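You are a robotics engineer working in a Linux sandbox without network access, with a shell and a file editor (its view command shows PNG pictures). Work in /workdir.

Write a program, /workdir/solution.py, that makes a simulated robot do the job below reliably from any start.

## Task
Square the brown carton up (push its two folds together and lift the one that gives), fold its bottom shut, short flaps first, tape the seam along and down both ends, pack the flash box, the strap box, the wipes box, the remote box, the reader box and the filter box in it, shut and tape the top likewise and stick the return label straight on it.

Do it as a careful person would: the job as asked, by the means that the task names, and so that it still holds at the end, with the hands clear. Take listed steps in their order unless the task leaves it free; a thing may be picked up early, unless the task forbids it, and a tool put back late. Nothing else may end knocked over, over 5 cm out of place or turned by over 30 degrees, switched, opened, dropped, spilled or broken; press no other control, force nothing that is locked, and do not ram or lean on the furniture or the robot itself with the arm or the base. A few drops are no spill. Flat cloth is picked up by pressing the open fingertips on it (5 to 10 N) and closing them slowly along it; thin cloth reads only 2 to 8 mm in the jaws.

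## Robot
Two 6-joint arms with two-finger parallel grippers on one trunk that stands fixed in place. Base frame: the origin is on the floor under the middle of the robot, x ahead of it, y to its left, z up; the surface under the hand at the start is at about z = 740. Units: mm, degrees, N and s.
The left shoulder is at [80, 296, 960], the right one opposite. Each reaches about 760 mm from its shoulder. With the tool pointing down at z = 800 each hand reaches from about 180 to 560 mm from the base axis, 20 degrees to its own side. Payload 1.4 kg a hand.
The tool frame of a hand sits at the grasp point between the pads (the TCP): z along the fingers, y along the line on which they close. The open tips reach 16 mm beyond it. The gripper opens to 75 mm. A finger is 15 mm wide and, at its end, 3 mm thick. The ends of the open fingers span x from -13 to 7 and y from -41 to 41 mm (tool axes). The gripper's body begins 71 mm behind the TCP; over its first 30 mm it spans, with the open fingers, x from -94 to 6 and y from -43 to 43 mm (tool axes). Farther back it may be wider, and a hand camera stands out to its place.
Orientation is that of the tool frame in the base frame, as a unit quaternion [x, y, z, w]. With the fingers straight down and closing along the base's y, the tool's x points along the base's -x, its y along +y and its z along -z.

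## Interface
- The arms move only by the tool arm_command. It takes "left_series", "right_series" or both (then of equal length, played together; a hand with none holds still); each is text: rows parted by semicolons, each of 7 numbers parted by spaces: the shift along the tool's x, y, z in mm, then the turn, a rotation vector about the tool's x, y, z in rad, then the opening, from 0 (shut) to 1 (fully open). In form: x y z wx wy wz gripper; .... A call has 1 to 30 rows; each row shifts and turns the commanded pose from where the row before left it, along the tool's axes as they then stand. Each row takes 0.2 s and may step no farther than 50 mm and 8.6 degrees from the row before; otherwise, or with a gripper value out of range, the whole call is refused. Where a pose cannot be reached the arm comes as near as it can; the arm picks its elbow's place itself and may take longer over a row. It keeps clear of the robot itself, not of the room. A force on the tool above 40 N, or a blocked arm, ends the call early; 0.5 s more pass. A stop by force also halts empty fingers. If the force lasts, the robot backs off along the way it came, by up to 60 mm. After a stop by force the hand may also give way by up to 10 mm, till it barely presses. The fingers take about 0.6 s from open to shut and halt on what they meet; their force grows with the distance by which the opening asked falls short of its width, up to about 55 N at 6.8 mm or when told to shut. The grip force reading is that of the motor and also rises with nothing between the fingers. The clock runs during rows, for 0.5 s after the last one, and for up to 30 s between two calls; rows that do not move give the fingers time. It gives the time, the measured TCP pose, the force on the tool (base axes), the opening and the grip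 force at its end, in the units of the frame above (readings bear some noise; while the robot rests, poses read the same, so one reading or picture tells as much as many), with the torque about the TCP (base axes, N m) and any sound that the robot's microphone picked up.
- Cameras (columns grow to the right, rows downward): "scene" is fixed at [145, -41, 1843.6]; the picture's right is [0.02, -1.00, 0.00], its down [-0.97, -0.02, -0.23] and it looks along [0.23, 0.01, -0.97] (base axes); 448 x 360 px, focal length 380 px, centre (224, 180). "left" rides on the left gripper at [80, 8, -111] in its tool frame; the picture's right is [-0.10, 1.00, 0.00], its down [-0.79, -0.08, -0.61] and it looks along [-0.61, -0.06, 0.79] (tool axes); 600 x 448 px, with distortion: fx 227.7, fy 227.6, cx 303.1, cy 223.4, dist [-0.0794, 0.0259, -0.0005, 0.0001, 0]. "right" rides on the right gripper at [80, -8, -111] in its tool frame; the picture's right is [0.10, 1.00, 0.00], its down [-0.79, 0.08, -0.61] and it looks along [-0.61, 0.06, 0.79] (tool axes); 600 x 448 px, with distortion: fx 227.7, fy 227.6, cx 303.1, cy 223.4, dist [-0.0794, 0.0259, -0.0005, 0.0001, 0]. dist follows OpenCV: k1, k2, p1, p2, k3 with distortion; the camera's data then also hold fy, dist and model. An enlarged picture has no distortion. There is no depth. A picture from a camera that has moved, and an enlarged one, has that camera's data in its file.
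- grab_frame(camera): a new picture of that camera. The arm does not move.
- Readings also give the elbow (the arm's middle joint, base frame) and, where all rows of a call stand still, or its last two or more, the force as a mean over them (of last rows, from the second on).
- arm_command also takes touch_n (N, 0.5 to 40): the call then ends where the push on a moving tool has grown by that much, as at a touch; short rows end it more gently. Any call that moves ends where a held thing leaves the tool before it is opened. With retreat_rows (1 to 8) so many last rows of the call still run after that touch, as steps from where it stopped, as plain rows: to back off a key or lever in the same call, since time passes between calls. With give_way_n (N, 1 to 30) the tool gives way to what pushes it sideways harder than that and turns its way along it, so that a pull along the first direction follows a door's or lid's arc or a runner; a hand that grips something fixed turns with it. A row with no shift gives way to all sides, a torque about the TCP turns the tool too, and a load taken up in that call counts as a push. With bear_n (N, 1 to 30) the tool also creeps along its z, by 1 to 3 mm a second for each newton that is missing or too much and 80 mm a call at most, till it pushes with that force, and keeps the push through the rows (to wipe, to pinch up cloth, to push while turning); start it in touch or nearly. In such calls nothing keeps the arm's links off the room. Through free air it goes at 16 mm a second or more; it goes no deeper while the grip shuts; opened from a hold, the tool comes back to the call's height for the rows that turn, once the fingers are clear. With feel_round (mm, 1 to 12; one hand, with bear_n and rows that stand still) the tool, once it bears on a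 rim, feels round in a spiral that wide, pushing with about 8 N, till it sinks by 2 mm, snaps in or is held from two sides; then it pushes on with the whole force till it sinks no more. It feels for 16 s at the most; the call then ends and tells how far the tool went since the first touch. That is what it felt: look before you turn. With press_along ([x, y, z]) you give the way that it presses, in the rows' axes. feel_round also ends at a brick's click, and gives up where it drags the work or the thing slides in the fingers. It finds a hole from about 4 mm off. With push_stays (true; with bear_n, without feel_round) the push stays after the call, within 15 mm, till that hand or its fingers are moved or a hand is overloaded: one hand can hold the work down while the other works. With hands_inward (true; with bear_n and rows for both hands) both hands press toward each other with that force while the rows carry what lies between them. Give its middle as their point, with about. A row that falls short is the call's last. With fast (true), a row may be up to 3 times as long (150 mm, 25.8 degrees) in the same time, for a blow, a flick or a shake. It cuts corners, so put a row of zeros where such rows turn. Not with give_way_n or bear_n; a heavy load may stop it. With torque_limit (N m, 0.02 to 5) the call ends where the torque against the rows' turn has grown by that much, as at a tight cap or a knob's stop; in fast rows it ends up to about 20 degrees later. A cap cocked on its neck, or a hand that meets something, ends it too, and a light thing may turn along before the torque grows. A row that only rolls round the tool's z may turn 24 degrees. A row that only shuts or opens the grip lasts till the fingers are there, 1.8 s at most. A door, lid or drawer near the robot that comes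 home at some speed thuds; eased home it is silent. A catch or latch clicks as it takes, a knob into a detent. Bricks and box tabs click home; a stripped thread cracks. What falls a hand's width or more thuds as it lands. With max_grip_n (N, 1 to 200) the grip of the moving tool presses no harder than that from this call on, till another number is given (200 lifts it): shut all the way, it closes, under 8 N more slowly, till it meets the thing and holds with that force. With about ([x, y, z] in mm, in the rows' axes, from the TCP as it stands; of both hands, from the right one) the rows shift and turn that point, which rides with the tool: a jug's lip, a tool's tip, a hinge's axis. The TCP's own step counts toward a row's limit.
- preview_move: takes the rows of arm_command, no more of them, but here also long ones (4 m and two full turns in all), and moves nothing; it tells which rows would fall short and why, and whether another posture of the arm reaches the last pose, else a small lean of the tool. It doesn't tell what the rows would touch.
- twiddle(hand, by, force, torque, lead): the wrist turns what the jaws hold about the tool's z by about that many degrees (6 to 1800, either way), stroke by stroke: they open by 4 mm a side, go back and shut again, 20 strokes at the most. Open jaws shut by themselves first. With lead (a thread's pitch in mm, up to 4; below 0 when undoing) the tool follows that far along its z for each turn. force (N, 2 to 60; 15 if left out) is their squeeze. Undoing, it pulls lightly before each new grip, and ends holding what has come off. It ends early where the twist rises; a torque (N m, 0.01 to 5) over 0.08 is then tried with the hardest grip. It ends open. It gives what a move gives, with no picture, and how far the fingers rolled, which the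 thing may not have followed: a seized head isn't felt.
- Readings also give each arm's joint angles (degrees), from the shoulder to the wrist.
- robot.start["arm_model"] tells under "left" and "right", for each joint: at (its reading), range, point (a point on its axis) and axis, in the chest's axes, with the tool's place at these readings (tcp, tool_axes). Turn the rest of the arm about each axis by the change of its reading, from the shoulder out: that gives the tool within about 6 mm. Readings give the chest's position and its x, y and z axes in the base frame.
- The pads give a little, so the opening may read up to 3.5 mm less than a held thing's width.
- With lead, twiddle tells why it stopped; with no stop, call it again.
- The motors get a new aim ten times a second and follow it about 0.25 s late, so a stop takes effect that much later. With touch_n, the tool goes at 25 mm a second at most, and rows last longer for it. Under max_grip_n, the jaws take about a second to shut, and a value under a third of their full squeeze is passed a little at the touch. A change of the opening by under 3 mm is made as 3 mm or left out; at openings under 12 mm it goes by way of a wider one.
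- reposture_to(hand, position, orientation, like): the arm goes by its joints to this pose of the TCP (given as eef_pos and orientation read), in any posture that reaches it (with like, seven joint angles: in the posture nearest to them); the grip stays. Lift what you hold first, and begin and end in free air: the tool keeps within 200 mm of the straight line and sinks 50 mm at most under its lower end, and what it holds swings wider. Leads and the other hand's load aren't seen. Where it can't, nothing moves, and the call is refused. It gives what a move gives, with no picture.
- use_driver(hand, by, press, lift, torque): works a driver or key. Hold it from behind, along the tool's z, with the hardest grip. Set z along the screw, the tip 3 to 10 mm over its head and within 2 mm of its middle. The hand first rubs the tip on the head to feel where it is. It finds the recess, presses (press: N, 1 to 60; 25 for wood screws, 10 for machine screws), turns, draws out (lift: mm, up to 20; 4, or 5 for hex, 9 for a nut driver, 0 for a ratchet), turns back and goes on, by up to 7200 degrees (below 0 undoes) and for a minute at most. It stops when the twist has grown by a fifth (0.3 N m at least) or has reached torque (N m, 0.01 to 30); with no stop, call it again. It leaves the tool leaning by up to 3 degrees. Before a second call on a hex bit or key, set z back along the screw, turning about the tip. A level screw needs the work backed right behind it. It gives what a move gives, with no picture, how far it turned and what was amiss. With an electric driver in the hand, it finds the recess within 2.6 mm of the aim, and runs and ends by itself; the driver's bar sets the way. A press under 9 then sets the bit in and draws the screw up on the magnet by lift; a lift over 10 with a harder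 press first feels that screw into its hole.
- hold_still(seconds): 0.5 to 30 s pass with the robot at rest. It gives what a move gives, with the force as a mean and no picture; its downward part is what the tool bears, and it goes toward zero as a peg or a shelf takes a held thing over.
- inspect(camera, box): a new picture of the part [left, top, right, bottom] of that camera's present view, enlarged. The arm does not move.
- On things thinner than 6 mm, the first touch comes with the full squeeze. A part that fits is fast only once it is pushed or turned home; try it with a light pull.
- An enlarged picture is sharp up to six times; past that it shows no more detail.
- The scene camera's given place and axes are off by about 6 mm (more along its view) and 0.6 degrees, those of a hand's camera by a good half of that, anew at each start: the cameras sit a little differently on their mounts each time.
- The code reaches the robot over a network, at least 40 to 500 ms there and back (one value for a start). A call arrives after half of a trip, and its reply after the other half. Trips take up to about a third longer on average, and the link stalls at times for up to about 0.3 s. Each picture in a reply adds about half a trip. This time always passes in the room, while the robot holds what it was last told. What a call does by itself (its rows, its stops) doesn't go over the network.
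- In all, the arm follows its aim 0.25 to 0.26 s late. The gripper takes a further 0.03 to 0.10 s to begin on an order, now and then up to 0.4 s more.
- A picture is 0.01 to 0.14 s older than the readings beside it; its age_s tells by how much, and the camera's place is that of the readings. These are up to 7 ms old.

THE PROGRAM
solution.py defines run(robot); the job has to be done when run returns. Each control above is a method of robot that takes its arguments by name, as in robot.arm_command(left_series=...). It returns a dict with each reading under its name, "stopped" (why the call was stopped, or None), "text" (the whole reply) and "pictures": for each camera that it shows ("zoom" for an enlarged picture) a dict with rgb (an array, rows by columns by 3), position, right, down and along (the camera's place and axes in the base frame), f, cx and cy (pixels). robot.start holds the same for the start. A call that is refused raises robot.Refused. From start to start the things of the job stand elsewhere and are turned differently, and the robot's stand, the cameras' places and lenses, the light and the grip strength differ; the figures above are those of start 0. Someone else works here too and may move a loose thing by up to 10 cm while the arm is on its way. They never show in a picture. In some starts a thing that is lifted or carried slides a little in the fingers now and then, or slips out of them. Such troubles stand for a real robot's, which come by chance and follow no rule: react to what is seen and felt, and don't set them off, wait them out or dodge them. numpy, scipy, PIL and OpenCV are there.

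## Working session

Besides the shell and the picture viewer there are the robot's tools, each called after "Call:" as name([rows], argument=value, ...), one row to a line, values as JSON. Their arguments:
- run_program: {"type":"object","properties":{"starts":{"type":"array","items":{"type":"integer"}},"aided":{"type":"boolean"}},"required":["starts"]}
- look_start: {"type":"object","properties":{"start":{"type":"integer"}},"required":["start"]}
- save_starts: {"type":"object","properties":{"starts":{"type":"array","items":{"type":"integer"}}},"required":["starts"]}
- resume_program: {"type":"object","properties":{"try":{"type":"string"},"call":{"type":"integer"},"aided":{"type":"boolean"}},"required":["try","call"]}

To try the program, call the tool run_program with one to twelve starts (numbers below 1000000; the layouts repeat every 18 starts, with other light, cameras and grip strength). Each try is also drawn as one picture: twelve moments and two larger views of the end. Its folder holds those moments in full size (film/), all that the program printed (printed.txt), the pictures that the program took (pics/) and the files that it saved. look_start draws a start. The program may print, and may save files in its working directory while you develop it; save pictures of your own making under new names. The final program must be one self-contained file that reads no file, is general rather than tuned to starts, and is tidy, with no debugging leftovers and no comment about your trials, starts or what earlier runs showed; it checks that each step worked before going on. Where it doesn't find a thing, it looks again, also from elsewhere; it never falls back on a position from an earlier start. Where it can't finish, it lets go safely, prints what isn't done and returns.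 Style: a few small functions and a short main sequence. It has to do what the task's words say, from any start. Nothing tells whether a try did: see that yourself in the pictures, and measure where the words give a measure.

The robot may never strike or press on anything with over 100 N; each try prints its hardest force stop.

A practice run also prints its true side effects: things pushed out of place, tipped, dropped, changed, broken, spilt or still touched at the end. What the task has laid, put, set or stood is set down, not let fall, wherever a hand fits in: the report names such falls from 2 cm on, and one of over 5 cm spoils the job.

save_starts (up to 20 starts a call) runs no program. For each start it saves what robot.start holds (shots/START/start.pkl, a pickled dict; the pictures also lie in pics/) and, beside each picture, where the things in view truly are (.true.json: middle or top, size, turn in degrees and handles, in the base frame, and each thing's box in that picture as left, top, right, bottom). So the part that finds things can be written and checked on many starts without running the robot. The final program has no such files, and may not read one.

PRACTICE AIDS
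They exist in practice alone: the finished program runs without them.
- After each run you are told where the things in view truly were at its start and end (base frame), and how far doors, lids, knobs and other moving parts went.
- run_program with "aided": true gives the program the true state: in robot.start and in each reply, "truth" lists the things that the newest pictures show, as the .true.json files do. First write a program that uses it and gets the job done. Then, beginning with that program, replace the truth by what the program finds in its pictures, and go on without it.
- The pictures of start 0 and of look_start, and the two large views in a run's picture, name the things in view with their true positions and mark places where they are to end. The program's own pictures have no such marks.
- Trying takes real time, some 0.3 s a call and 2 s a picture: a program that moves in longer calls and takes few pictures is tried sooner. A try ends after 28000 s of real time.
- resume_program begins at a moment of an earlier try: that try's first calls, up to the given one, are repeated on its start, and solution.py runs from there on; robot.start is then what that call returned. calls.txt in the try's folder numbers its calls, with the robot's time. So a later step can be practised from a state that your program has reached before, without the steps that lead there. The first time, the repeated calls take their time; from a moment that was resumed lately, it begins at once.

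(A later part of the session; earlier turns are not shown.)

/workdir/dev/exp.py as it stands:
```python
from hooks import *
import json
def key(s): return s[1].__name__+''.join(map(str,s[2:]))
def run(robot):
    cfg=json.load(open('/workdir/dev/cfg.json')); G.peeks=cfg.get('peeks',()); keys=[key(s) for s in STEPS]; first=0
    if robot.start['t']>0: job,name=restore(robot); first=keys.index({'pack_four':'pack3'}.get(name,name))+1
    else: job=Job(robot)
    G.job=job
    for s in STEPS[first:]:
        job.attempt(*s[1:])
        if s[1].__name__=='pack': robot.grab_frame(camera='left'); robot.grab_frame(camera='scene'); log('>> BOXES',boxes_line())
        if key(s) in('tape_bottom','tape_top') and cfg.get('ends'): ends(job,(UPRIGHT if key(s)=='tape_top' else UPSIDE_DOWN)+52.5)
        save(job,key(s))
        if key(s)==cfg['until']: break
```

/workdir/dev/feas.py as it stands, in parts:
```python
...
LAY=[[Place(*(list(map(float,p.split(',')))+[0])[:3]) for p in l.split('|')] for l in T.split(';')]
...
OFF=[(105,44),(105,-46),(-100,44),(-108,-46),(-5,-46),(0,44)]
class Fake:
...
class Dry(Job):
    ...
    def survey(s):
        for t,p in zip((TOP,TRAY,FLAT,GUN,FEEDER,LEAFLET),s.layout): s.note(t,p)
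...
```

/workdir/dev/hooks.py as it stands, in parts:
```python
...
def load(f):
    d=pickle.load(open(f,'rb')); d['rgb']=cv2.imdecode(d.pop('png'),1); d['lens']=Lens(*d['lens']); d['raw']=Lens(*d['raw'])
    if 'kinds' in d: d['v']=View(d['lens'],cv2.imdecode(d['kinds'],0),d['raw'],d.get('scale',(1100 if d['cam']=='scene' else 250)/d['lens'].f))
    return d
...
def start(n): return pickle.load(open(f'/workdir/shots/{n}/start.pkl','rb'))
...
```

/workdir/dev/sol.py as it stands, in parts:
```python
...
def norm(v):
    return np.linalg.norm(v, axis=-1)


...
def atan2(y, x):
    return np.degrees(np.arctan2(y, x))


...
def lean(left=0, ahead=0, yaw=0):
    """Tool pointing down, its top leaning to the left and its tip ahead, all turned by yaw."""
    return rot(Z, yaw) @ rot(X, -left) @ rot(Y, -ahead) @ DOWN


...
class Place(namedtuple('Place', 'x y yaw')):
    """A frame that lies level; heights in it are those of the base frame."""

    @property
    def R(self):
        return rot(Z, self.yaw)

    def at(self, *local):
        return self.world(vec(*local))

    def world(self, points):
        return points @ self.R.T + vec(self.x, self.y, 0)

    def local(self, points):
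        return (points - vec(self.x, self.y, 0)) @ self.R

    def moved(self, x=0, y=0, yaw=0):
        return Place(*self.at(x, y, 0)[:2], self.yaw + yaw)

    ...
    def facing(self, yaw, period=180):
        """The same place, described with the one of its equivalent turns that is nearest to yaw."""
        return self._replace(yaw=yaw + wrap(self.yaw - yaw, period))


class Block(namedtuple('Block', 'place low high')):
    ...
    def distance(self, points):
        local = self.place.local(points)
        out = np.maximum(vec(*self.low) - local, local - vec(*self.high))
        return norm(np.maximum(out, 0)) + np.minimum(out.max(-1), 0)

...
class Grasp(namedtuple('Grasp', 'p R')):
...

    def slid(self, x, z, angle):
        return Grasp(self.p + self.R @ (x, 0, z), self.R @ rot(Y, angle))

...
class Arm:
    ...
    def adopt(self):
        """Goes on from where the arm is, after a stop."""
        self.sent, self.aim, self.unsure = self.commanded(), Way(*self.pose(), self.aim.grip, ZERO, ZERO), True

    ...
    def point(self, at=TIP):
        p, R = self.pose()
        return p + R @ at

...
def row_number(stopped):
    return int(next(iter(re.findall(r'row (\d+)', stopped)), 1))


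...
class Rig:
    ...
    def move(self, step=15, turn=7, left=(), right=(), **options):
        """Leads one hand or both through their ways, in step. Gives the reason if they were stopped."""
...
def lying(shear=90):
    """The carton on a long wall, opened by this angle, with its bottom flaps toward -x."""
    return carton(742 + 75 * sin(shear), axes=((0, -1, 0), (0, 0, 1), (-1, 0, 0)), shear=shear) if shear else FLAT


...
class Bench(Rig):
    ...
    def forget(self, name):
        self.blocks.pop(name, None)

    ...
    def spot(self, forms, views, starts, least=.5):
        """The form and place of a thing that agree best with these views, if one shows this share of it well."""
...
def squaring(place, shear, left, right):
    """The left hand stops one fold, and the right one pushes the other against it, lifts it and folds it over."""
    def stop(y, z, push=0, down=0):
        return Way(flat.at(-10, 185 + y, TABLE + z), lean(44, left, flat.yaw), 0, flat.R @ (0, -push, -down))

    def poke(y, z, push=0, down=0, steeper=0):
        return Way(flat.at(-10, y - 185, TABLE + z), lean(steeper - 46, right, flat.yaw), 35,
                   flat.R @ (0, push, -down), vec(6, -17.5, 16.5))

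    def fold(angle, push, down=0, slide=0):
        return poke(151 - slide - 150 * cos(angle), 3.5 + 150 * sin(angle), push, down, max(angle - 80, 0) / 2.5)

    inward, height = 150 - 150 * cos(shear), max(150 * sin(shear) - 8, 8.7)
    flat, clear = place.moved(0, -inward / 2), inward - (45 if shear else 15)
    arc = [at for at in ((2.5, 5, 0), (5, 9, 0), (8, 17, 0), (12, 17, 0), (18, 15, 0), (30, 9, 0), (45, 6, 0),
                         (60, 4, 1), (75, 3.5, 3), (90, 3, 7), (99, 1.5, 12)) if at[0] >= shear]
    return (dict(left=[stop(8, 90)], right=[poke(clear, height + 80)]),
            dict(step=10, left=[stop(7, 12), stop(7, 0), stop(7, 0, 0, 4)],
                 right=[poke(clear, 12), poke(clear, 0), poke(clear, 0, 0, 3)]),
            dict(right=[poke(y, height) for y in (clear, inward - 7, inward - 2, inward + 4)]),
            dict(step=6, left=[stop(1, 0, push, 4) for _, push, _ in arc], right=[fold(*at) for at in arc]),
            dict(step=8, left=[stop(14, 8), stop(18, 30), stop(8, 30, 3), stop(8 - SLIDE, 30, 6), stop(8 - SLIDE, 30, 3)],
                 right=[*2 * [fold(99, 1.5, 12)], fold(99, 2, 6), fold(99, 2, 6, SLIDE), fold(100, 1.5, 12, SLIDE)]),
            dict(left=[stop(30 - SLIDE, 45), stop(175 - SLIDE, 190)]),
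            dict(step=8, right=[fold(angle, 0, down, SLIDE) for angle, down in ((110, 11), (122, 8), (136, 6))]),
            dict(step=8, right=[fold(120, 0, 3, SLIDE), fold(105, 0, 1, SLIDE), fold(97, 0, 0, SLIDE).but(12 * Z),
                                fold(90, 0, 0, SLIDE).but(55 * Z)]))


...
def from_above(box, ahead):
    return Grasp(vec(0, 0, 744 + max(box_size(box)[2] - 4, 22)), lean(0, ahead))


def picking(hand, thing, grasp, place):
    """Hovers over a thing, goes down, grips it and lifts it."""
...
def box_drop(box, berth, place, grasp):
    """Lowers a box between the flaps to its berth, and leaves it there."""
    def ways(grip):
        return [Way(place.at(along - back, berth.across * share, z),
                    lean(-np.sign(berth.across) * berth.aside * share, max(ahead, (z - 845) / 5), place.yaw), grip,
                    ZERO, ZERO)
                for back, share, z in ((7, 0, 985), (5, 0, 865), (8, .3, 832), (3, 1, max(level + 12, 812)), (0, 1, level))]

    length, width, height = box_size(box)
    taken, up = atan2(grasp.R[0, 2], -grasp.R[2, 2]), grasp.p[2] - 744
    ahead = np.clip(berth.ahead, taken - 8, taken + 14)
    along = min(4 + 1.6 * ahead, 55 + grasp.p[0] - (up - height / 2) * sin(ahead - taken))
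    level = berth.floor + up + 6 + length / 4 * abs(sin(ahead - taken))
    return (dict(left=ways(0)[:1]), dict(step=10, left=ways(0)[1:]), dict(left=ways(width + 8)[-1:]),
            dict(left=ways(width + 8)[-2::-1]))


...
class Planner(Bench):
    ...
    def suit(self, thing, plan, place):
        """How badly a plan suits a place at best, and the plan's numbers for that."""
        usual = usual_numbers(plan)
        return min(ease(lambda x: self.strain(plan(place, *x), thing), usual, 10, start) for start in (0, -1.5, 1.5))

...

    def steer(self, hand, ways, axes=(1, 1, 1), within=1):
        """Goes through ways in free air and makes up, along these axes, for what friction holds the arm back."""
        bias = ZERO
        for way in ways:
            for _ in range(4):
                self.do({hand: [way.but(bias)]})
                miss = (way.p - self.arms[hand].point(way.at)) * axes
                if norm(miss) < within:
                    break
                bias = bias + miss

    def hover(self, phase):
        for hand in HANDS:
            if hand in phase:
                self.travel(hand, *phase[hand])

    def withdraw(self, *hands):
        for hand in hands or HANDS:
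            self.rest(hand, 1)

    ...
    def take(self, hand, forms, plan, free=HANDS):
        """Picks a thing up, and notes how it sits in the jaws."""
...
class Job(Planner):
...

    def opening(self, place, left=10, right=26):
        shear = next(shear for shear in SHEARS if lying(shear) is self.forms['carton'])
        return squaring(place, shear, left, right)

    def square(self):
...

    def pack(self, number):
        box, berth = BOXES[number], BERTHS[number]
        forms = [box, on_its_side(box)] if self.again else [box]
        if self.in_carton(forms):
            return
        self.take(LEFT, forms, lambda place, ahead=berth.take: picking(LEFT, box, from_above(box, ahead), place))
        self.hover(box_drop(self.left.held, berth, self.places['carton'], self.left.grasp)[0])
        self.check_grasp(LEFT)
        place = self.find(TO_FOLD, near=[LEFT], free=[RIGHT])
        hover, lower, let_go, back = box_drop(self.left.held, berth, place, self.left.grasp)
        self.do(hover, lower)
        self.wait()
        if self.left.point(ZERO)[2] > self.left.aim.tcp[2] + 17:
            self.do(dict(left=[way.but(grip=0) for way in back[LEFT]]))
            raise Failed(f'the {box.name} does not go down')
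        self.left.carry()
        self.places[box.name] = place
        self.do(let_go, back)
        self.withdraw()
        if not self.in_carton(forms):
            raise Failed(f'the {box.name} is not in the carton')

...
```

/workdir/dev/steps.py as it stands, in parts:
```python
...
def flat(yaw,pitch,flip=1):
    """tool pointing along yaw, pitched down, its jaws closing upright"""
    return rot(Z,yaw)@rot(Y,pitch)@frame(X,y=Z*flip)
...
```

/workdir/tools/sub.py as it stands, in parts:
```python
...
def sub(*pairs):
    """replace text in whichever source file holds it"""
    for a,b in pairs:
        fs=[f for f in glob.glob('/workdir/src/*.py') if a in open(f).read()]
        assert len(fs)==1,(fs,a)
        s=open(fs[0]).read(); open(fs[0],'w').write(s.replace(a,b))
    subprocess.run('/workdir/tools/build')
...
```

```bash
cd /workdir; cat dev/hooks.py | head -120; cat dev/feas.py | head -80
```

```text
"""development aids: logs, saved pictures, truth"""
import pickle,sys,glob,os,time,traceback,numpy as np,cv2
import sol
from sol import *
np.set_printoptions(precision=1,suppress=True,linewidth=250)
class G: n=0; t=0; truth={}; f=None; rig=None; cpu=0; t0=time.time(); peeks=()
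def log(*a):
    if G.f is None: G.f=open('log.txt','w')
    print(' '.join(str(x) for x in a).replace('[ ','[').replace('  ',' ').replace('  ',' '),file=G.f,flush=True)
class Spy:
    def __init__(s,robot): s.robot=robot; s.start=robot.start; s.Refused=robot.Refused; s.note(robot.start)
    def note(s,r):
        G.t=r.get('t',G.t); G.last=r
        for t in r.get('truth',[]): G.truth[t['name']]=dict(t,n=G.n)
    def __getattr__(s,name):
        def f(**k):
            G.n+=1
            try: r=getattr(s.robot,name)(**k)
            except s.Refused as e: log('FAIL refused',name,where(),str(e)[:200]); raise
            s.note(r); return r
        return f
def where():
    return '/'.join([f.name for f in traceback.extract_stack() if f.filename.endswith(('sol.py','exp.py')) and f.name not in('run','play','move','go','picture','view','note','looks','<listcomp>','attempt','<lambda>','do')][-3:])
def state(rig,arms,extra=''):
    r=G.last; more={k:v for k,v in r.items() if not k.startswith(('left','right','chest','stop')) and k not in('t','text','pictures','truth')}
    more.update({k:v for k,v in r.items() if 'out of reach' in k})
    for a in arms:
        at=a.aim.at if a.aim.at.any() else TIP; p=a.point(at)
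        log(f'#{G.n} t={G.t} {where()} {a.hand[0]} p{p} e{p-a.aim.tcp-a.aim.R@at} F{a.force} w{a.width} q{a.q.round().astype(int)}',(r.get('stopped') or '')[:70],more or '',extra); more=''
_play=Rig.play
def play(s,rows,options):
    for a in rows:
        q=a.solve([w for w,_ in rows[a]])-a.offsets; m=slack(q).min(-1)
        if m.min()<0: log('LIMIT',where(),a.hand,round(m.min()),q[m.argmin()])
    r=_play(s,rows,options); state(s,rows); return r
Rig.play=play
_pic=Rig.picture
def picture(s,points,camera):
    r=_pic(s,points,camera); G.rgb=r[0]
    if 'finger_shots' in where(): dump(s,View(r[1],np.zeros(r[0].shape[:2],'uint8'),*r[2:]),camera)
    return r
Rig.picture=picture
def dump(s,v,camera):
    pickle.dump(dict(png=cv2.imencode('.png',G.rgb)[1],kinds=cv2.imencode('.png',v.kinds)[1],lens=tuple(v.lens),raw=tuple(v.given),scale=v.scale,cam=camera,where=where(),truth=dict(G.truth),n=G.n,wood=s.wood.get(camera),
        arms={h:dict(q=a.q,joints=a.joints(),width=a.width,reading=a.reading,held=a.load.balls,force=a.force) for h,a in s.arms.items()}),open(f'p{G.n:04d}_{camera}.pkl','wb'))
_view=Rig.view
def view_(s,points,camera='scene'):
    v=_view(s,points,camera); dump(s,v,camera); return v
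Rig.view=view_
def load(f):
    d=pickle.load(open(f,'rb')); d['rgb']=cv2.imdecode(d.pop('png'),1); d['lens']=Lens(*d['lens']); d['raw']=Lens(*d['raw'])
    if 'kinds' in d: d['v']=View(d['lens'],cv2.imdecode(d['kinds'],0),d['raw'],d.get('scale',(1100 if d['cam']=='scene' else 250)/d['lens'].f))
    return d
TRUE={'tray':('loan tray',90),'carton':('brown carton',90),'tape gun':('red tape gun',0),'label feeder':('return label',90)}
def true_place(name):
    k,off=TRUE.get(name,(name,90)); t=G.truth.get(k)
    return t and Place(*(t['handles'][0] if 'gun' in k else t['centre'])[:2],t['yaw']+off).moved(0,-75*(name=='carton'))
_note=Bench.note
def note(s,thing,place):
    t=true_place(thing.name); d=None if t is None else vec(place.x-t.x,place.y-t.y,wrap(place.yaw-t.yaw,180))
    log(f'@{G.n} {where()} {thing.name}',vec(*place),'' if d is None else f'off{d}'); return _note(s,thing,place)
Bench.note=note
_solve=Calibration.solve
def solve(s):
    t=time.process_time(); r=_solve(s); x=s.errors
    log('CAL %.2f'%r,len(s.sightings),len(s.misses(x)),x[:6],x[6:12],x[12:15],x[18:21],x[21:27],x[27:30],x[33:36],'cpu %.0f'%(time.process_time()-t)); return r
Calibration.solve=solve
def save(job,name):
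    G.fails=0
    job.wait(); r=job.robot; job.robot=None
    pickle.dump(dict(job=job,n=G.n,truth=G.truth,name=name,key=keyof(G.last)),open(f's_{name}.pk','wb')); job.robot=r; log(f'=== {name} call {G.n} t={G.t} cpu {time.process_time():.0f} wall {time.time()-G.t0:.0f}')
def keyof(r): return vec(r['t'],*r['left_eef_pos'],*r['right_eef_pos'])
def restore(robot):
    best=None
    for f in sorted(glob.glob('/workdir/runs/*/s_*.pk'),reverse=True):
        try: d=pickle.load(open(f,'rb'))
        except Exception: continue
        miss=norm(np.r_[d['job'].left.reading[0],d['job'].right.reading[0]]-keyof(robot.start)[1:])+(abs(d['key'][0]-robot.start['t']) if 'key' in d else .3)
        if best is None or miss<best[0]: best=miss,d,f
        if miss<.6: break
    miss,d,f=best; log('RESTORED',f,'miss %.1f'%miss); job=d['job']; job.robot=robot; G.n=d['n']; G.truth=d['truth']
    if 'key' not in d and d['name'] in('prepare','turn_gun'): job.note(FLAT,job.places['carton'].moved(0,-75))
    for a in job.arms.values():
        a.read(robot.start)
        if not hasattr(a,'held'): a.carry()
        if not hasattr(a,'unsure'): a.unsure=True
    job.heard=''
    return job,d['name']
def shots(run,start=None,cam='*'):
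    fs=glob.glob(f'/workdir/runs/{run:03d}_start{"*" if start is None else start}/p[0-9]*_{cam}.pkl')
    return sorted((load(f) for f in fs),key=lambda d:d['n'])
def montage(ims,cols=4,h=300,out='m',names=None):
    ims=[cv2.resize(i,(int(i.shape[1]*h/i.shape[0]),h),interpolation=cv2.INTER_AREA if i.shape[0]>h else cv2.INTER_CUBIC) for i in ims]; w=max(i.shape[1] for i in ims)
    m=np.zeros((h*((len(ims)+cols-1)//cols),w*min(cols,len(ims)),3),'uint8')
    for k,i in enumerate(ims):
        m[k//cols*h:k//cols*h+h,k%cols*w:k%cols*w+i.shape[1]]=i
        if names: cv2.putText(m,str(names[k]),(k%cols*w+2,k//cols*h+12),0,.4,(0,255,255))
    cv2.imwrite(f'/workdir/pics/{out}.png',m[...,::-1])
PAL=np.array([(255,0,255),(220,200,160),(140,90,50),(255,140,0),(0,130,130),(255,0,0),(0,200,0),(0,0,255),(255,255,0),(128,128,128),(0,0,0),(255,255,255),(150,210,210)],'uint8')
def start(n): return pickle.load(open(f'/workdir/shots/{n}/start.pkl','rb'))
def draw(rgb,lens,shape,k=2):
    im=cv2.resize(rgb,None,fx=k,fy=k,interpolation=cv2.INTER_CUBIC)
    for p,_ in shape: cv2.polylines(im,[cv2.convexHull((lens.project(p)*16*k-8).astype(np.int32))],True,(0,255,255),1,cv2.LINE_AA,4)
    return im
def truth_line():
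    T={k:v for k,v in G.truth.items() if v['n']>G.n-4}
    s=' '.join(''.join(w[0] for w in k.split()[2:])+'=%.0f'%v['now'] for k,v in sorted(T.items()) if 'now' in v and abs(v['now'])>2.5 and not k.endswith(('back wall','right wall')))
    c=T.get('brown carton'); i=T.get('brown carton inside')
    return s+(f" in{vec(*i['top'])} {i['yaw']}" if i else f" front{vec(*c['centre'])} {c['yaw']}" if c else '')
def note2(s,thing,place):
    if thing.name!='carton' or thing is FLAT: return note(s,thing,place)
    log(f'@{G.n} {where()} carton',vec(*place),truth_line() if 'find' in where() else ''); return _note(s,thing,place)
Bench.note=note2
_spot=Bench.spot
def spot(s,forms,views,starts,*a):
    r=_spot(s,forms,views,starts,*a)
    if starts and not r:
        p=search(views,forms[0].shape,starts); sh=placed(forms[0].shape,*p); log(f'?{G.n} {where()} {forms[0].name} rejected',vec(*p),['%.2f/%.2f'%(v.seen(sh),v.match(sh)) for v in views])
    return r
Bench.spot=spot
"""plans the whole job on ideal arms for the known layouts"""
import sys; from hooks import *
T="""210,-80|425,270,0|400,5,0|336,-388,10|474,-510,0|635,-70,0; 180,24|397,374,-4|300,104,33|283,-233,5|478,-452,-3|634,55,-9; 220,-32|405,314,1|422,66,-22|317,-346,17|491,-486,-9|655,25,-14; 310,138|548,436,185|500,205,0|436,-188,10|574,-310,0|740,135,0; 305,-10|495,295,3|455,44,17|422,-310,5|555,-468,-9|765,20,-20; 175,-24|390,325,0|319,81,20|308,-333,15|447,-473,-14|615,2,-9; 262,-65|497,240,-4|424,-20,-9|400,-368,0|552,-544,-4|758,-2,-6; 258,96|447,425,13|409,137,1|373,-230,13|538,-394,0|753,105,1; 255,38|490,368,-3|405,108,-7|365,-275,12|484,-455,0|712,44,3; 352,-15|572,312,2|542,69,-15|488,-321,6|607,-470,6|840,12,-19; 250,130|465,470,0|409,175,19|423,-196,24|575,-355,-26|742,140,-9; 312,129|525,467,0|514,215,22|424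,-158,7|620,-322,2|795,176,-10; 256,-4|480,325,0|397,62,19|415,-324,14|562,-472,-21|746,49,-12; 210,40|410,382,0|394,127,-3|334,-270,8|518,-456,34|688,30,0; 315,-14|530,324,0|535,66,-3|413,-319,10|620,-481,7|770,-38,10; 165,34|383,372,-2|391,107,-9|300,-280,10|363,-448,9|655,55,13; 275,-24|470,315,4|500,48,-2|403,-330,4|540,-486,18|710,-29,7; 208,74|421,418,4|371,156,-4|338,-237,11|423,-415,23|657,94,7"""
LAY=[[Place(*(list(map(float,p.split(',')))+[0])[:3]) for p in l.split('|')] for l in T.split(';')]
for l in LAY: l[2]=l[2].moved(0,-75)
OFF=[(105,44),(105,-46),(-100,44),(-108,-46),(-5,-46),(0,44)]
class Fake:
    Refused=ValueError
    def __init__(s,st): s.start=st; s.p={h:Arm(h,st).reading for h in HANDS}; s.g={h:75 for h in HANDS}; s.t=0
    def read(s):
        r=dict(t=round(s.t,1),stopped=None)
        for h,(p,R) in s.p.items():
            q=inverse(p,R,SHOULDER[h]); k=SIDE[h]; r.update({h+'_eef_pos':list(p),h+'_orientation':Rotation.from_matrix(R).as_quat(),h+'_joint angles':[-k*q[0],q[1],0,q[2],q[3],90-k*q[4],-k*q[5]],h+'_wrist_force':[0,0,0.],h+'_wrist_torque':[0,0,0.],h+'_gripper_width':max(s.g[h],s.hold if h==s.hand else 0),h+'_grip_force':0})
        return r
    hold=0; hand=None
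    def arm_command(s,**k):
        for h in s.p:
            for row in k.get(h+'_series','').split(';'):
                if not row: continue
                v=vec(*row.split()); p,R=s.p[h]; s.p[h]=(p+R@v[:3],R@Rotation.from_rotvec(v[3:6]).as_matrix()); s.g[h]=75*v[6]
                assert norm(v[:3])<=50 and np.degrees(norm(v[3:6]))<=8.6,('LONG ROW',h,v)
        s.t+=.8+.2*(max(k.get(h+'_series','').count(';') for h in HANDS)+1); return s.read()
    def hold_still(s,seconds): s.t+=seconds; return s.read()
_cmd=Arm.command
Arm.command=lambda s,way:_cmd(s,way.but(force=ZERO))
class Dry(Job):
    def calibrate(s):
        for a in s.arms.values(): a.unsure=False
    def survey(s):
        for t,p in zip((TOP,TRAY,FLAT,GUN,FEEDER,LEAFLET),s.layout): s.note(t,p)
    def stays(s,name,near): return name!='label feeder' or s.right.aim.grip>0
    def check_grasp(s,*a): pass
    def in_carton(s,forms): return s.places[forms[0].name]==s.places['carton']
    def examine(s,*f): return f[0]
    def expect(s,wanted,*o,why): s.note(wanted,s.places[wanted.name])
    def find(s,*forms,**k):
        t=forms[0]; p=s.places[t.name]; f=s.robot.robot
        if 'box' in t.name: p=s.layout[1].moved(*OFF[[b.name for b in BOXES].index(t.name)]).facing(0); f.hold,f.hand=box_size(t)[1],LEFT
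        if 'gun' in t.name: f.hold,f.hand=21,RIGHT
        return s.note(t,p)
    def swivel(s,hand,*a): s.robot.robot.hold,s.robot.robot.hand=2.6,hand; return super().swivel(hand,*a)
    def steer(s,*a): pass
    def call(s,name,**k):
        r=super().call(name,**k); s.heard+='rip'*20+'snap'; return r
    def move(s,step=15,turn=7,left=(),right=(),**o):
        p=dict(left=left,right=right); Q={h:a.solve(p[h] or [a.aim]) for h,a in s.arms.items()}
        def bad(k,v,lim,what):
            if v<s.worst.get(k,(lim,))[0]: s.worst[k]=(round(v),what+('*' if step==48 else ''))
        for h,a in s.arms.items():
            if p[h]:
                q=Q[h]; sl=slack(q); bad(h[0]+'j',sl.min(),4,'j%d'%sl.min(0).argmin())
                cl={n:s.clearance(h,q,p[h][0].grip,[m for m in [*s.blocks,*HANDS] if m!=n]).min() for n in s.blocks if n not in('carton','home','work') and not(n.endswith(' box') and 'pack' in name) and not(n=='tape gun' and ('gun' in name or 'tape' in name)) and not(n in('table','tray') and a.held) and not(n=='label feeder' and name=='take_label')}
                n=min(cl,key=cl.get); bad(h[0]+'c',cl[n],-3,n+'#%d'%G.n)
        n=max(map(len,Q.values())); g=ball_gaps(*(x for h in HANDS for x in balls(np.resize(Q[h],(n,6)),SHOULDER[h],0))); g2=ball_gaps(*(x for h in HANDS[::-1] for x in balls(np.resize(Q[h],(n,6)),SHOULDER[h],0)))
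        bad('x',min(g[:,:7].min(),g2[:,:7].min()),10,'links'); bad('y',g.min(),-8,'hands')
        super().move(step,turn,left,right,**o)
if __name__=='__main__':
  os.makedirs('/tmp/dry',exist_ok=True); os.chdir('/tmp/dry')
  for n in map(int,sys.argv[1:]):
    f=Fake(start(0)); j=Dry(Spy(f)); j.layout=LAY[n]; out=[]; t0=time.process_time()
    for _,step,*a in STEPS:
        j.worst={}; name=step.__name__+''.join(map(str,a))
        try: step(j,*a)
        except Failed as e: out.append(f'{name} FAILED {e}'); break
        if name=='lay_outx': out.append('(%.1f %s)'%((lambda c,n:(c,vec(*n).round()))(*j.suit(FLAT,j.opening,j.places['carton'])))+('moved' if j.places['carton']!=LAY[n][2] else ''))
        if name==os.environ.get('UNTIL'): break
        p=j.places['tape gun' if name=='turn_gun' else 'carton']
        if j.worst or name in('tape_bottom','turn_gun','shift','square'): out.append(name+' %.0f,%.0f,%.0f'%p+''.join(f' !{h}:{a},{b}' for h,(a,b) in j.worst.items()))
    print(n,'t%.0f cpu%.0f'%(f.t,time.process_time()-t0),'; '.join(out),flush=True)
```

```bash
cd /workdir; grep -h 'blocked' runs/1[0-9][0-9]_start*/log.txt | awk '{print $3}' | sort | uniq -c; for d in runs/1[0-9][0-9]_start*; do c=$(grep -c blocked $d/log.txt); [ $c -gt 0 ] && echo -n "$(basename $d):$c "; done; echo; cat > /tmp/leans.py <<'E'
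from feas import *
os.makedirs('/tmp/dry',exist_ok=True); os.chdir('/tmp/dry')
for n in range(18):
    f=Fake(start(0)); j=Dry(Spy(f)); j.layout=LAY[n]; j.worst={}; j.survey(); j.forget('carton'); out=[]
    for k,(box,berth) in enumerate(zip(BOXES,BERTHS)):
        p=j.layout[1].moved(*OFF[k]).facing(0)
        c,(a,)=j.suit(box,lambda place,ahead=berth.take: picking(LEFT,box,from_above(box,ahead),place),p)
        out.append('%s(%.0f,%.0f) %.0f c%.0f'%(box.name[:3],p.x,p.y,a,c))
    print(n,' '.join(out))
E
cd dev; PYTHONPATH=.:$PYTHONPATH python3 /tmp/leans.py
```

```text
      1 l
     13 r
      1 recover
      1 row
      2 square
      2 tape_bottom/seal/travel
      4 tape_top/seal
     12 travel
104_start11:4 116_start9:2 117_start9:2 118_start9:9 119_start9:8 120_start9:9 127_start21:2 
0 fla(530,314) 28 c0 str(530,224) 28 c0 wip(325,314) 14 c0 rem(317,224) 12 c0 rea(420,224) 20 c0 fil(425,314) 20 c0
1 fla(505,411) 28 c0 str(499,321) 28 c0 wip(300,425) 6 c0 rem(286,336) 0 c1 rea(389,328) 20 c0 fil(400,418) 20 c0
2 fla(509,360) 28 c0 str(511,270) 28 c0 wip(304,356) 6 c0 rem(298,266) 4 c1 rea(401,268) 20 c0 fil(404,358) 20 c0
3 fla(447,383) 28 c0 str(439,473) 28 c0 wip(651,401) 28 c1 rem(652,491) 34 c2 rea(549,482) 20 c0 fil(552,392) 20 c0
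4 fla(598,344) 28 c0 str(602,255) 28 c0 wip(393,334) 14 c0 rem(390,243) 14 c0 rea(492,249) 20 c0 fil(493,339) 20 c0
5 fla(495,369) 28 c0 str(495,279) 28 c0 wip(290,369) 2 c1 rem(282,279) -1 c1 rea(385,279) 20 c0 fil(390,369) 20 c0
6 fla(605,277) 28 c0 str(599,187) 28 c0 wip(400,291) 14 c0 rem(386,202) 14 c0 rea(489,194) 20 c0 fil(500,284) 20 c0
7 fla(539,491) 28 c0 str(560,404) 28 c0 wip(340,445) 14 c0 rem(352,356) 14 c0 rea(452,379) 20 c0 fil(437,468) 20 c0
8 fla(597,406) 28 c0 str(592,317) 28 c0 wip(392,417) 14 c0 rem(380,328) 14 c0 rea(483,322) 20 c0 fil(492,412) 20 c0
9 fla(675,360) 33 c0 str(679,270) 33 c0 wip(471,352) 14 c0 rem(466,262) 14 c0 rea(569,266) 20 c0 fil(570,356) 20 c0
10 fla(570,514) 28 c0 str(570,424) 28 c0 wip(365,514) 14 c0 rem(357,424) 14 c0 rea(460,424) 20 c0 fil(465,514) 20 c0
11 fla(630,511) 32 c0 str(630,421) 28 c0 wip(425,511) 14 c0 rem(417,421) 14 c0 rea(520,421) 20 c0 fil(525,511) 20 c0
12 fla(585,369) 28 c0 str(585,279) 28 c0 wip(380,369) 14 c0 rem(372,279) 14 c0 rea(475,279) 20 c0 fil(480,369) 20 c0
13 fla(515,426) 28 c0 str(515,336) 28 c0 wip(310,426) 9 c0 rem(302,336) 5 c0 rea(405,336) 20 c0 fil(410,426) 20 c0
14 fla(635,368) 28 c0 str(635,278) 28 c0 wip(430,368) 14 c0 rem(422,278) 14 c0 rea(525,278) 20 c0 fil(530,368) 20 c0
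15 fla(489,412) 28 c0 str(486,322) 28 c0 wip(285,419) 0 c1 rem(273,330) -3 c1 rea(376,326) 20 c0 fil(385,416) 20 c0
16 fla(572,366) 28 c0 str(578,276) 28 c0 wip(367,352) 14 c0 rem(365,262) 14 c0 rea(468,269) 20 c0 fil(467,359) 20 c0
17 fla(523,469) 28 c0 str(529,379) 28 c0 wip(318,455) 14 c0 rem(316,365) 12 c0 rea(419,372) 20 c0 fil(418,462) 20 c0
```

```bash
cd /workdir; cat tools/ed; grep -h 'blocked' runs/1[0-9][0-9]_start*/log.txt | sed 's/  */ /g' | grep -v travel | cut -c1-230 | sort -u | head -12; grep -h "blocked" -A0 runs/127_start21/calls.txt | head -3
```

```text
#!/bin/bash
# runs a python edit script from stdin with sub() and fn() at hand
cd /workdir/tools; { echo "from sub import *"; cat; } | python3 -
#188 t=308.0 square l p[506.9 234.4 745.1] e[0. 0. 0.] F[0.7 0.3 -1.7] w0.0 q[11 55 97 6 56 0] stopped in row 21 (right hand): the arm was blocked (hand on something 
#188 t=308.0 square r p[493.1 72.2 911.2] e[-0. -0. -0.] F[-0.5 -0.1 0.5] w35.0 q[41 30 100 -2 16 66] stopped in row 21 (right hand): the arm was blocked (hand on something 
#259 t=476.1 r p[553.9 -33.2 1111.8] e[-0. 0. 0.] F[-0.4 0.5 -3.6] w21.8 q[18 18 79 13 -42 -40] stopped in row 8 (right hand): the arm was blocked; the commanded pose 
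#261 t=478.9 r p[552.6 25.3 1149.1] e[0. 0. -0.] F[0.5 -1. -5. ] w21.8 q[26 24 62 21 -35 -38] stopped in row 6 (right hand): the arm was blocked; the commanded pose 
#263 t=487.1 r p[544.6 28.7 1122.6] e[0. 0. -0.] F[0.5 -0.9 -3.7] w21.8 q[27 20 74 13 -33 -40] stopped in row 9 (right hand): the arm was blocked; the commanded pose 
#265 t=484.9 r p[554.9 -31. 1158.7] e[-0. -0. 0.] F[0.6 0.1 -3. ] w21.8 q[18 21 64 25 -42 -40] stopped in row 3 (right hand): the arm was blocked; the commanded pose 
#265 t=487.8 r p[553.5 -33. 1112.2] e[-0. 0. 0.] F[0.6 0.1 -3. ] w21.8 q[18 18 79 13 -43 -40] stopped in row 5 (right hand): the arm was blocked; the commanded pose 
#267 t=493.6 r p[541.3 62.1 1130.9] e[-0. 0. 0.] F[-0.5 -0.1 -3.7] w21.8 q[31 24 68 14 -30 -39] stopped in row 2 (right hand): the arm was blocked; the commanded pose 
#271 t=497.2 r p[554.2 -33. 1112.7] e[-0. 0. 0.] F[-0.1 -0.4 -3.8] w21.8 q[18 18 79 13 -43 -40] stopped in row 3 (right hand): the arm was blocked; the commanded pose 
#273 t=505.7 r p[555.6 -32.8 1132.6] e[0. -0. 0.] F[-0.2 0.2 -3.2] w21.8 q[18 19 73 18 -42 -40] stopped in row 5 (right hand): the arm was blocked; the commanded pose 
#274 t=505.9 r p[540.8 61.3 1130.7] e[0. 0. -0.] F[-0.5 0.2 -3. ] w21.8 q[31 24 68 14 -30 -39] stopped in row 2 (right hand): the arm was blocked; the commanded pose 
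#278 t=513.1 r p[640.7 -53.9 1059.7] e[-0. 0. 0.] F[1.5 -0.6 -3.5] w21.8 q[11 54 27 40 -52 -30] stopped in row 4 (right hand): the arm was blocked; the commanded pose 
```

```bash
cd /workdir; cat tools/sub.py | head -30; tools/ed <<'E'
sub(("""            if stopped and 'left the tool' in stopped and not any(arm.held for arm in paths):
                todo, stopped = [[way for way, _ in row] for row in rows[row_number(stopped) - 1:]] + todo, None
""","""            if stopped:
                todo = [[way for way, _ in row] for row in rows[row_number(stopped) - 1:]] + todo
                if 'blocked' in stopped and max(norm(way.force) for way in todo[0]) > 6:
                    return self.move(step, turn, **self.eased(paths, todo), **options)
                if 'left the tool' in stopped and not any(arm.held for arm in paths):
                    stopped = None
"""),
("""    def play(self, rows, options):
""","""    def eased(self, arms, todo):
        \"\"\"Both hands' ways with a lighter push, to go on with where a wrist has bent too far under it.\"\"\"
        tracks = {arm: len(todo) * [arm.aim] for arm in self.arms.values()} | dict(zip(arms, zip(*todo)))
        for arm in tracks:
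            arm.adopt()
        return {arm.hand: [way.but(force=.8 * way.force) for way in ways] for arm, ways in tracks.items()}

    def play(self, rows, options):
"""),
("""    def poke(y, z, push=0, down=0, steeper=0):
        return Way(flat.at(-10, y - 185, TABLE + z), lean(steeper - 46, right, flat.yaw), 35,
                   flat.R @ (0, push, -down), vec(6, -17.5, 16.5))
""","""    def poke(y, z, push=0, down=0, steeper=0, grip=35):
        return Way(flat.at(-10, y - 185, TABLE + z), lean(steeper - 46, right, flat.yaw), grip,
                   flat.R @ (0, push, -down), vec(6, -grip / 2, 16.5))
"""),
("""    inward, height = 150 - 150 * cos(shear), max(150 * sin(shear) - 8, 8.7)
""","""    wide = 62 if shear > 40 else 35
    inward, height = 150 - 150 * cos(shear), max(150 * sin(shear) - wide / 2 + 9.5, 8.7)
"""),
("""            dict(right=[poke(y, height) for y in (clear, inward - 7, inward - 2, inward + 4)]),
""","""            dict(right=[poke(y, height, grip=wide) for y in (clear, inward - 7, inward - 2, inward + 4)]),
"""),
("if at[0] >= shear]","if at[0] > shear]"),
("SHEARS = 0, 20, 28, 36, 50, 70, 90","SHEARS = 0, 20, 28, 36, 48, 60, 72, 90"),
("""            rise = self.right.point(self.right.aim.at)[2] - TABLE - 1.3
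            self.steer(RIGHT, [way.but(rise * Z) for way in near[RIGHT]], Z)
""","""            rise = self.right.point(self.right.aim.at)[2] - TABLE - 1.3
            *clear, touch = (way.but(rise * Z) for way in near[RIGHT])
            self.steer(RIGHT, clear + [touch] if self.forms['carton'] is FLAT else clear[:1], Z)
            if self.forms['carton'] is not FLAT:
                self.go(RIGHT, touch)
"""))
E
grep -n "def square" -A22 src/9_job.py
```

```text
import glob,subprocess
def sub(*pairs):
    """replace text in whichever source file holds it"""
    for a,b in pairs:
        fs=[f for f in glob.glob('/workdir/src/*.py') if a in open(f).read()]
        assert len(fs)==1,(fs,a)
        s=open(fs[0]).read(); open(fs[0],'w').write(s.replace(a,b))
    subprocess.run('/workdir/tools/build')
def fn(name,text):
    """replace the function or method of this name"""
    import re
    hits=[(f,m) for f in glob.glob('/workdir/src/*.py') for m in re.finditer(r'^( *)(def|class) %s\b'%name,open(f).read(),re.M)]
    ind=len(text.lstrip('\n'))-len(text.lstrip('\n').lstrip(' ')) if text else None
    if len(hits)>1: hits=[h for h in hits if len(h[1][1])==ind]
    assert len(hits)==1,(name,hits)
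    f,m=hits[0]; s=open(f).read(); e=re.compile(r'\n+(?= {0,%d}[^ \n])'%len(m[1])).search(s,m.end()); end=e.start() if e else len(s.rstrip('\n'))
    open(f,'w').write(s[:m.start()]+text.strip('\n')+s[end:] if text else s[:m.start()]+s[end:].lstrip('\n'))
    subprocess.run('/workdir/tools/build')
88:    def square(self):
89-        forms = [lying(shear) for shear in SHEARS]
90-        if self.form(*forms) is FLAT:
91-            self.lay_out()
92-        if self.forms['carton'] is not lying():
93-            near, *rest, back = self.approach([self.forms['carton']], self.opening)
94-            rise = self.right.point(self.right.aim.at)[2] - TABLE - 1.3
95-            *clear, touch = (way.but(rise * Z) for way in near[RIGHT])
96-            self.steer(RIGHT, clear + [touch] if self.forms['carton'] is FLAT else clear[:1], Z)
97-            if self.forms['carton'] is not FLAT:
98-                self.go(RIGHT, touch)
99-            self.do(*rest)
100-            self.wait(2)
101-            self.do(back)
102-            self.note(lying(), Place(*self.right.point()[:2], self.places['carton'].yaw).moved(10, 110))
103-            self.withdraw()
104-            self.expect(*forms[::-1], why='the carton has not stayed square')
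105-
106-    def tip(self, kind, thing, after, guess, pitch, *plans):
107-        """Turns the carton by a quarter, to a place that suits the next plans."""
108-        if self.form(thing, after) is not thing:
109-            return
110-        place = self.places['carton']
```

```bash
cd /workdir; tools/ed <<'E'
sub(("""            *clear, touch = (way.but(rise * Z) for way in near[RIGHT])
            self.steer(RIGHT, clear + [touch] if self.forms['carton'] is FLAT else clear[:1], Z)
            if self.forms['carton'] is not FLAT:
                self.go(RIGHT, touch)
""","""            self.steer(RIGHT, [way.but(rise * Z) for way in near[RIGHT]], Z, 1 + self.shear() / 4)
"""),
("""    def opening(self, place, left=10, right=26):
        shear = next(shear for shear in SHEARS if lying(shear) is self.forms['carton'])
        return squaring(place, shear, left, right)
""","""    def shear(self):
        return next(shear for shear in SHEARS if lying(shear) is self.forms['carton'])

    def opening(self, place, left=10, right=26):
        return squaring(place, self.shear(), left, right)
"""),
("inward - (45 if shear else 15)","inward - (wide + 10 if shear else 15)"),
("def steer(self, hand, ways, axes=(1, 1, 1), within=1):","def steer(self, hand, ways, axes, within):"),
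("""        self.take(LEFT, forms, lambda place, ahead=berth.take: picking(LEFT, box, from_above(box, ahead), place))
        self.hover(""","""        self.take_box(forms, berth)
        if self.left.grasp.ahead < 7:
            self.take_box_anew(berth)
        self.hover("""),
("""    def pack(self, number):
""","""    def take_box(self, forms, berth):
        self.take(LEFT, forms, lambda place, ahead=berth.take: picking(LEFT, forms[0], from_above(forms[0], ahead), place))

    def take_box_anew(self, berth):
        \"\"\"Sets the held box on a free place at the tray's far end, where the hand can lean more, and takes it again.\"\"\"
        box, tray = self.left.held, self.places['tray'].facing(0)
        others = [block for other in BOXES for block in self.blocks.get(other.name, ())]
        free = [spot for spot in (tray.moved(85, -42), tray.moved(85, 42))
                if all(block.distance(spot.at(x, 0, TABLE + 10)) > 45 for block in others for x in (0, 40))]
        if free:
            self.lay(LEFT, min(free, key=self.places[box.name].apart))
            self.withdraw(LEFT)
            self.take_box([box], berth)

    def pack(self, number):
"""),
("""    def slid(self, x, z, angle):
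""","""    @property
    def ahead(self):
        return atan2(self.R[0, 2], -self.R[2, 2])

    def slid(self, x, z, angle):
"""),
("""    taken, up = atan2(grasp.R[0, 2], -grasp.R[2, 2]), grasp.p[2] - 744
""","""    taken, up = grasp.ahead, grasp.p[2] - 744
"""))
E
cat src/3_see.py | sed -n 1,60p >/dev/null; python3 - <<'E'
import json,glob
for n in (5,15):
    for f in glob.glob(f'/workdir/shots/{n}/pics/*scene*.true.json')[:1]:
        for t in json.load(open(f)) if isinstance(json.load(open(f)),list) else json.load(open(f))['things']:
            if 'box' in t['name'] or 'tray' in t['name']: print(n,t['name'],t.get('centre') or t.get('top'),t.get('size'),t.get('yaw'))
E
```

```text
5 flash box [498.0, 368.0, 764.0] [52.0, 88.0, 40.0] -90.0
5 strap box [498.0, 278.0, 760.0] [44.0, 90.0, 32.0] -90.0
5 wipes box [293.0, 369.0, 758.0] [48.0, 76.0, 28.0] -90.0
5 remote box [285.0, 279.0, 757.0] [40.0, 74.0, 26.0] -90.0
5 reader box [388.0, 278.0, 755.0] [42.0, 66.0, 22.0] -90.0
5 filter box [393.0, 368.0, 754.0] [54.0, 54.0, 20.0] -90.0
5 loan tray [393.0, 324.0, 746.0] [200.0, 330.0, 12.0] -90.0
15 flash box [488.0, 411.0, 764.0] [52.0, 88.0, 40.0] -93.0
15 strap box [484.0, 321.0, 760.0] [44.0, 90.0, 32.0] -93.0
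15 wipes box [283.0, 421.0, 758.0] [48.0, 76.0, 28.0] -93.0
15 remote box [271.0, 331.0, 757.0] [40.0, 74.0, 26.0] -93.0
15 reader box [374.0, 326.0, 755.0] [42.0, 66.0, 22.0] -93.0
15 filter box [383.0, 416.0, 754.0] [54.0, 54.0, 20.0] -93.0
15 loan tray [381.0, 372.0, 746.0] [200.0, 330.0, 12.0] -93.0
```

```bash
cd /workdir; sed -i 's/tray.moved(85, -42), tray.moved(85, 42)/tray.moved(100, -42), tray.moved(100, 42)/; s/for block in others for x in (0, 40))\]/for block in others for x in (-10, 30))]/' src/9_job.py; tools/build; grep '^===' runs/127_start30/log.txt | cut -c5- | tr '\n' ';'; echo; cd dev; timeout 500 python3 feas.py 3 5 15; grep -c . /tmp/dry/log.txt
```

```text
prepare call 121 t=198.9 cpu 26 wall 201;turn_gun call 143 t=238.2 cpu 29 wall 235;square call 217 t=376.5 cpu 40 wall 362;stand_up call 241 t=421.2 cpu 43 wall 401;shut_bottom call 269 t=500.4 cpu 47 wall 469;tape_bottom call 372 t=731.5 cpu 59 wall 713;flip_once call 395 t=776.5 cpu 62 wall 752;flip_again call 418 t=820.7 cpu 64 wall 792;pack0 call 447 t=869.3 cpu 67 wall 836;pack1 call 476 t=917.3 cpu 70 wall 879;pack2 call 505 t=964.3 cpu 73 wall 923;pack3 call 550 t=1035.4 cpu 77 wall 987;turn_between call 569 t=1070.5 cpu 79 wall 1020;pack4 call 599 t=1124.9 cpu 82 wall 1076;pack5 call 629 t=1177.2 cpu 85 wall 1128;shut_top call 652 t=1246.1 cpu 88 wall 1186;tape_top call 747 t=1463.0 cpu 98 wall 1420;shift call 770 t=1505.1 cpu 100 wall 1454;return_gun call 794 t=1543.8 cpu 103 wall 1499;take_label call 807 t=1567.4 cpu 104 wall 1520;stick_label call 835 t=1647.8 cpu 106 wall 1607;
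3 t932 cpu21 turn_gun 340,-434,61; square 535,89,11; tape_bottom 451,56,-20; shift 447,53,15
5 t970 cpu21 turn_gun 274,-384,-100; square 374,-5,3; shut_bottom 266,-69,-93 !x:2,links; tape_bottom 421,34,-13; shift 404,-2,24
15 t966 cpu19 turn_gun 504,-322,-80; square 413,40,1; shut_bottom 284,91,-86 !x:7,links; tape_bottom 450,23,-22; shift 403,22,24
1451
```

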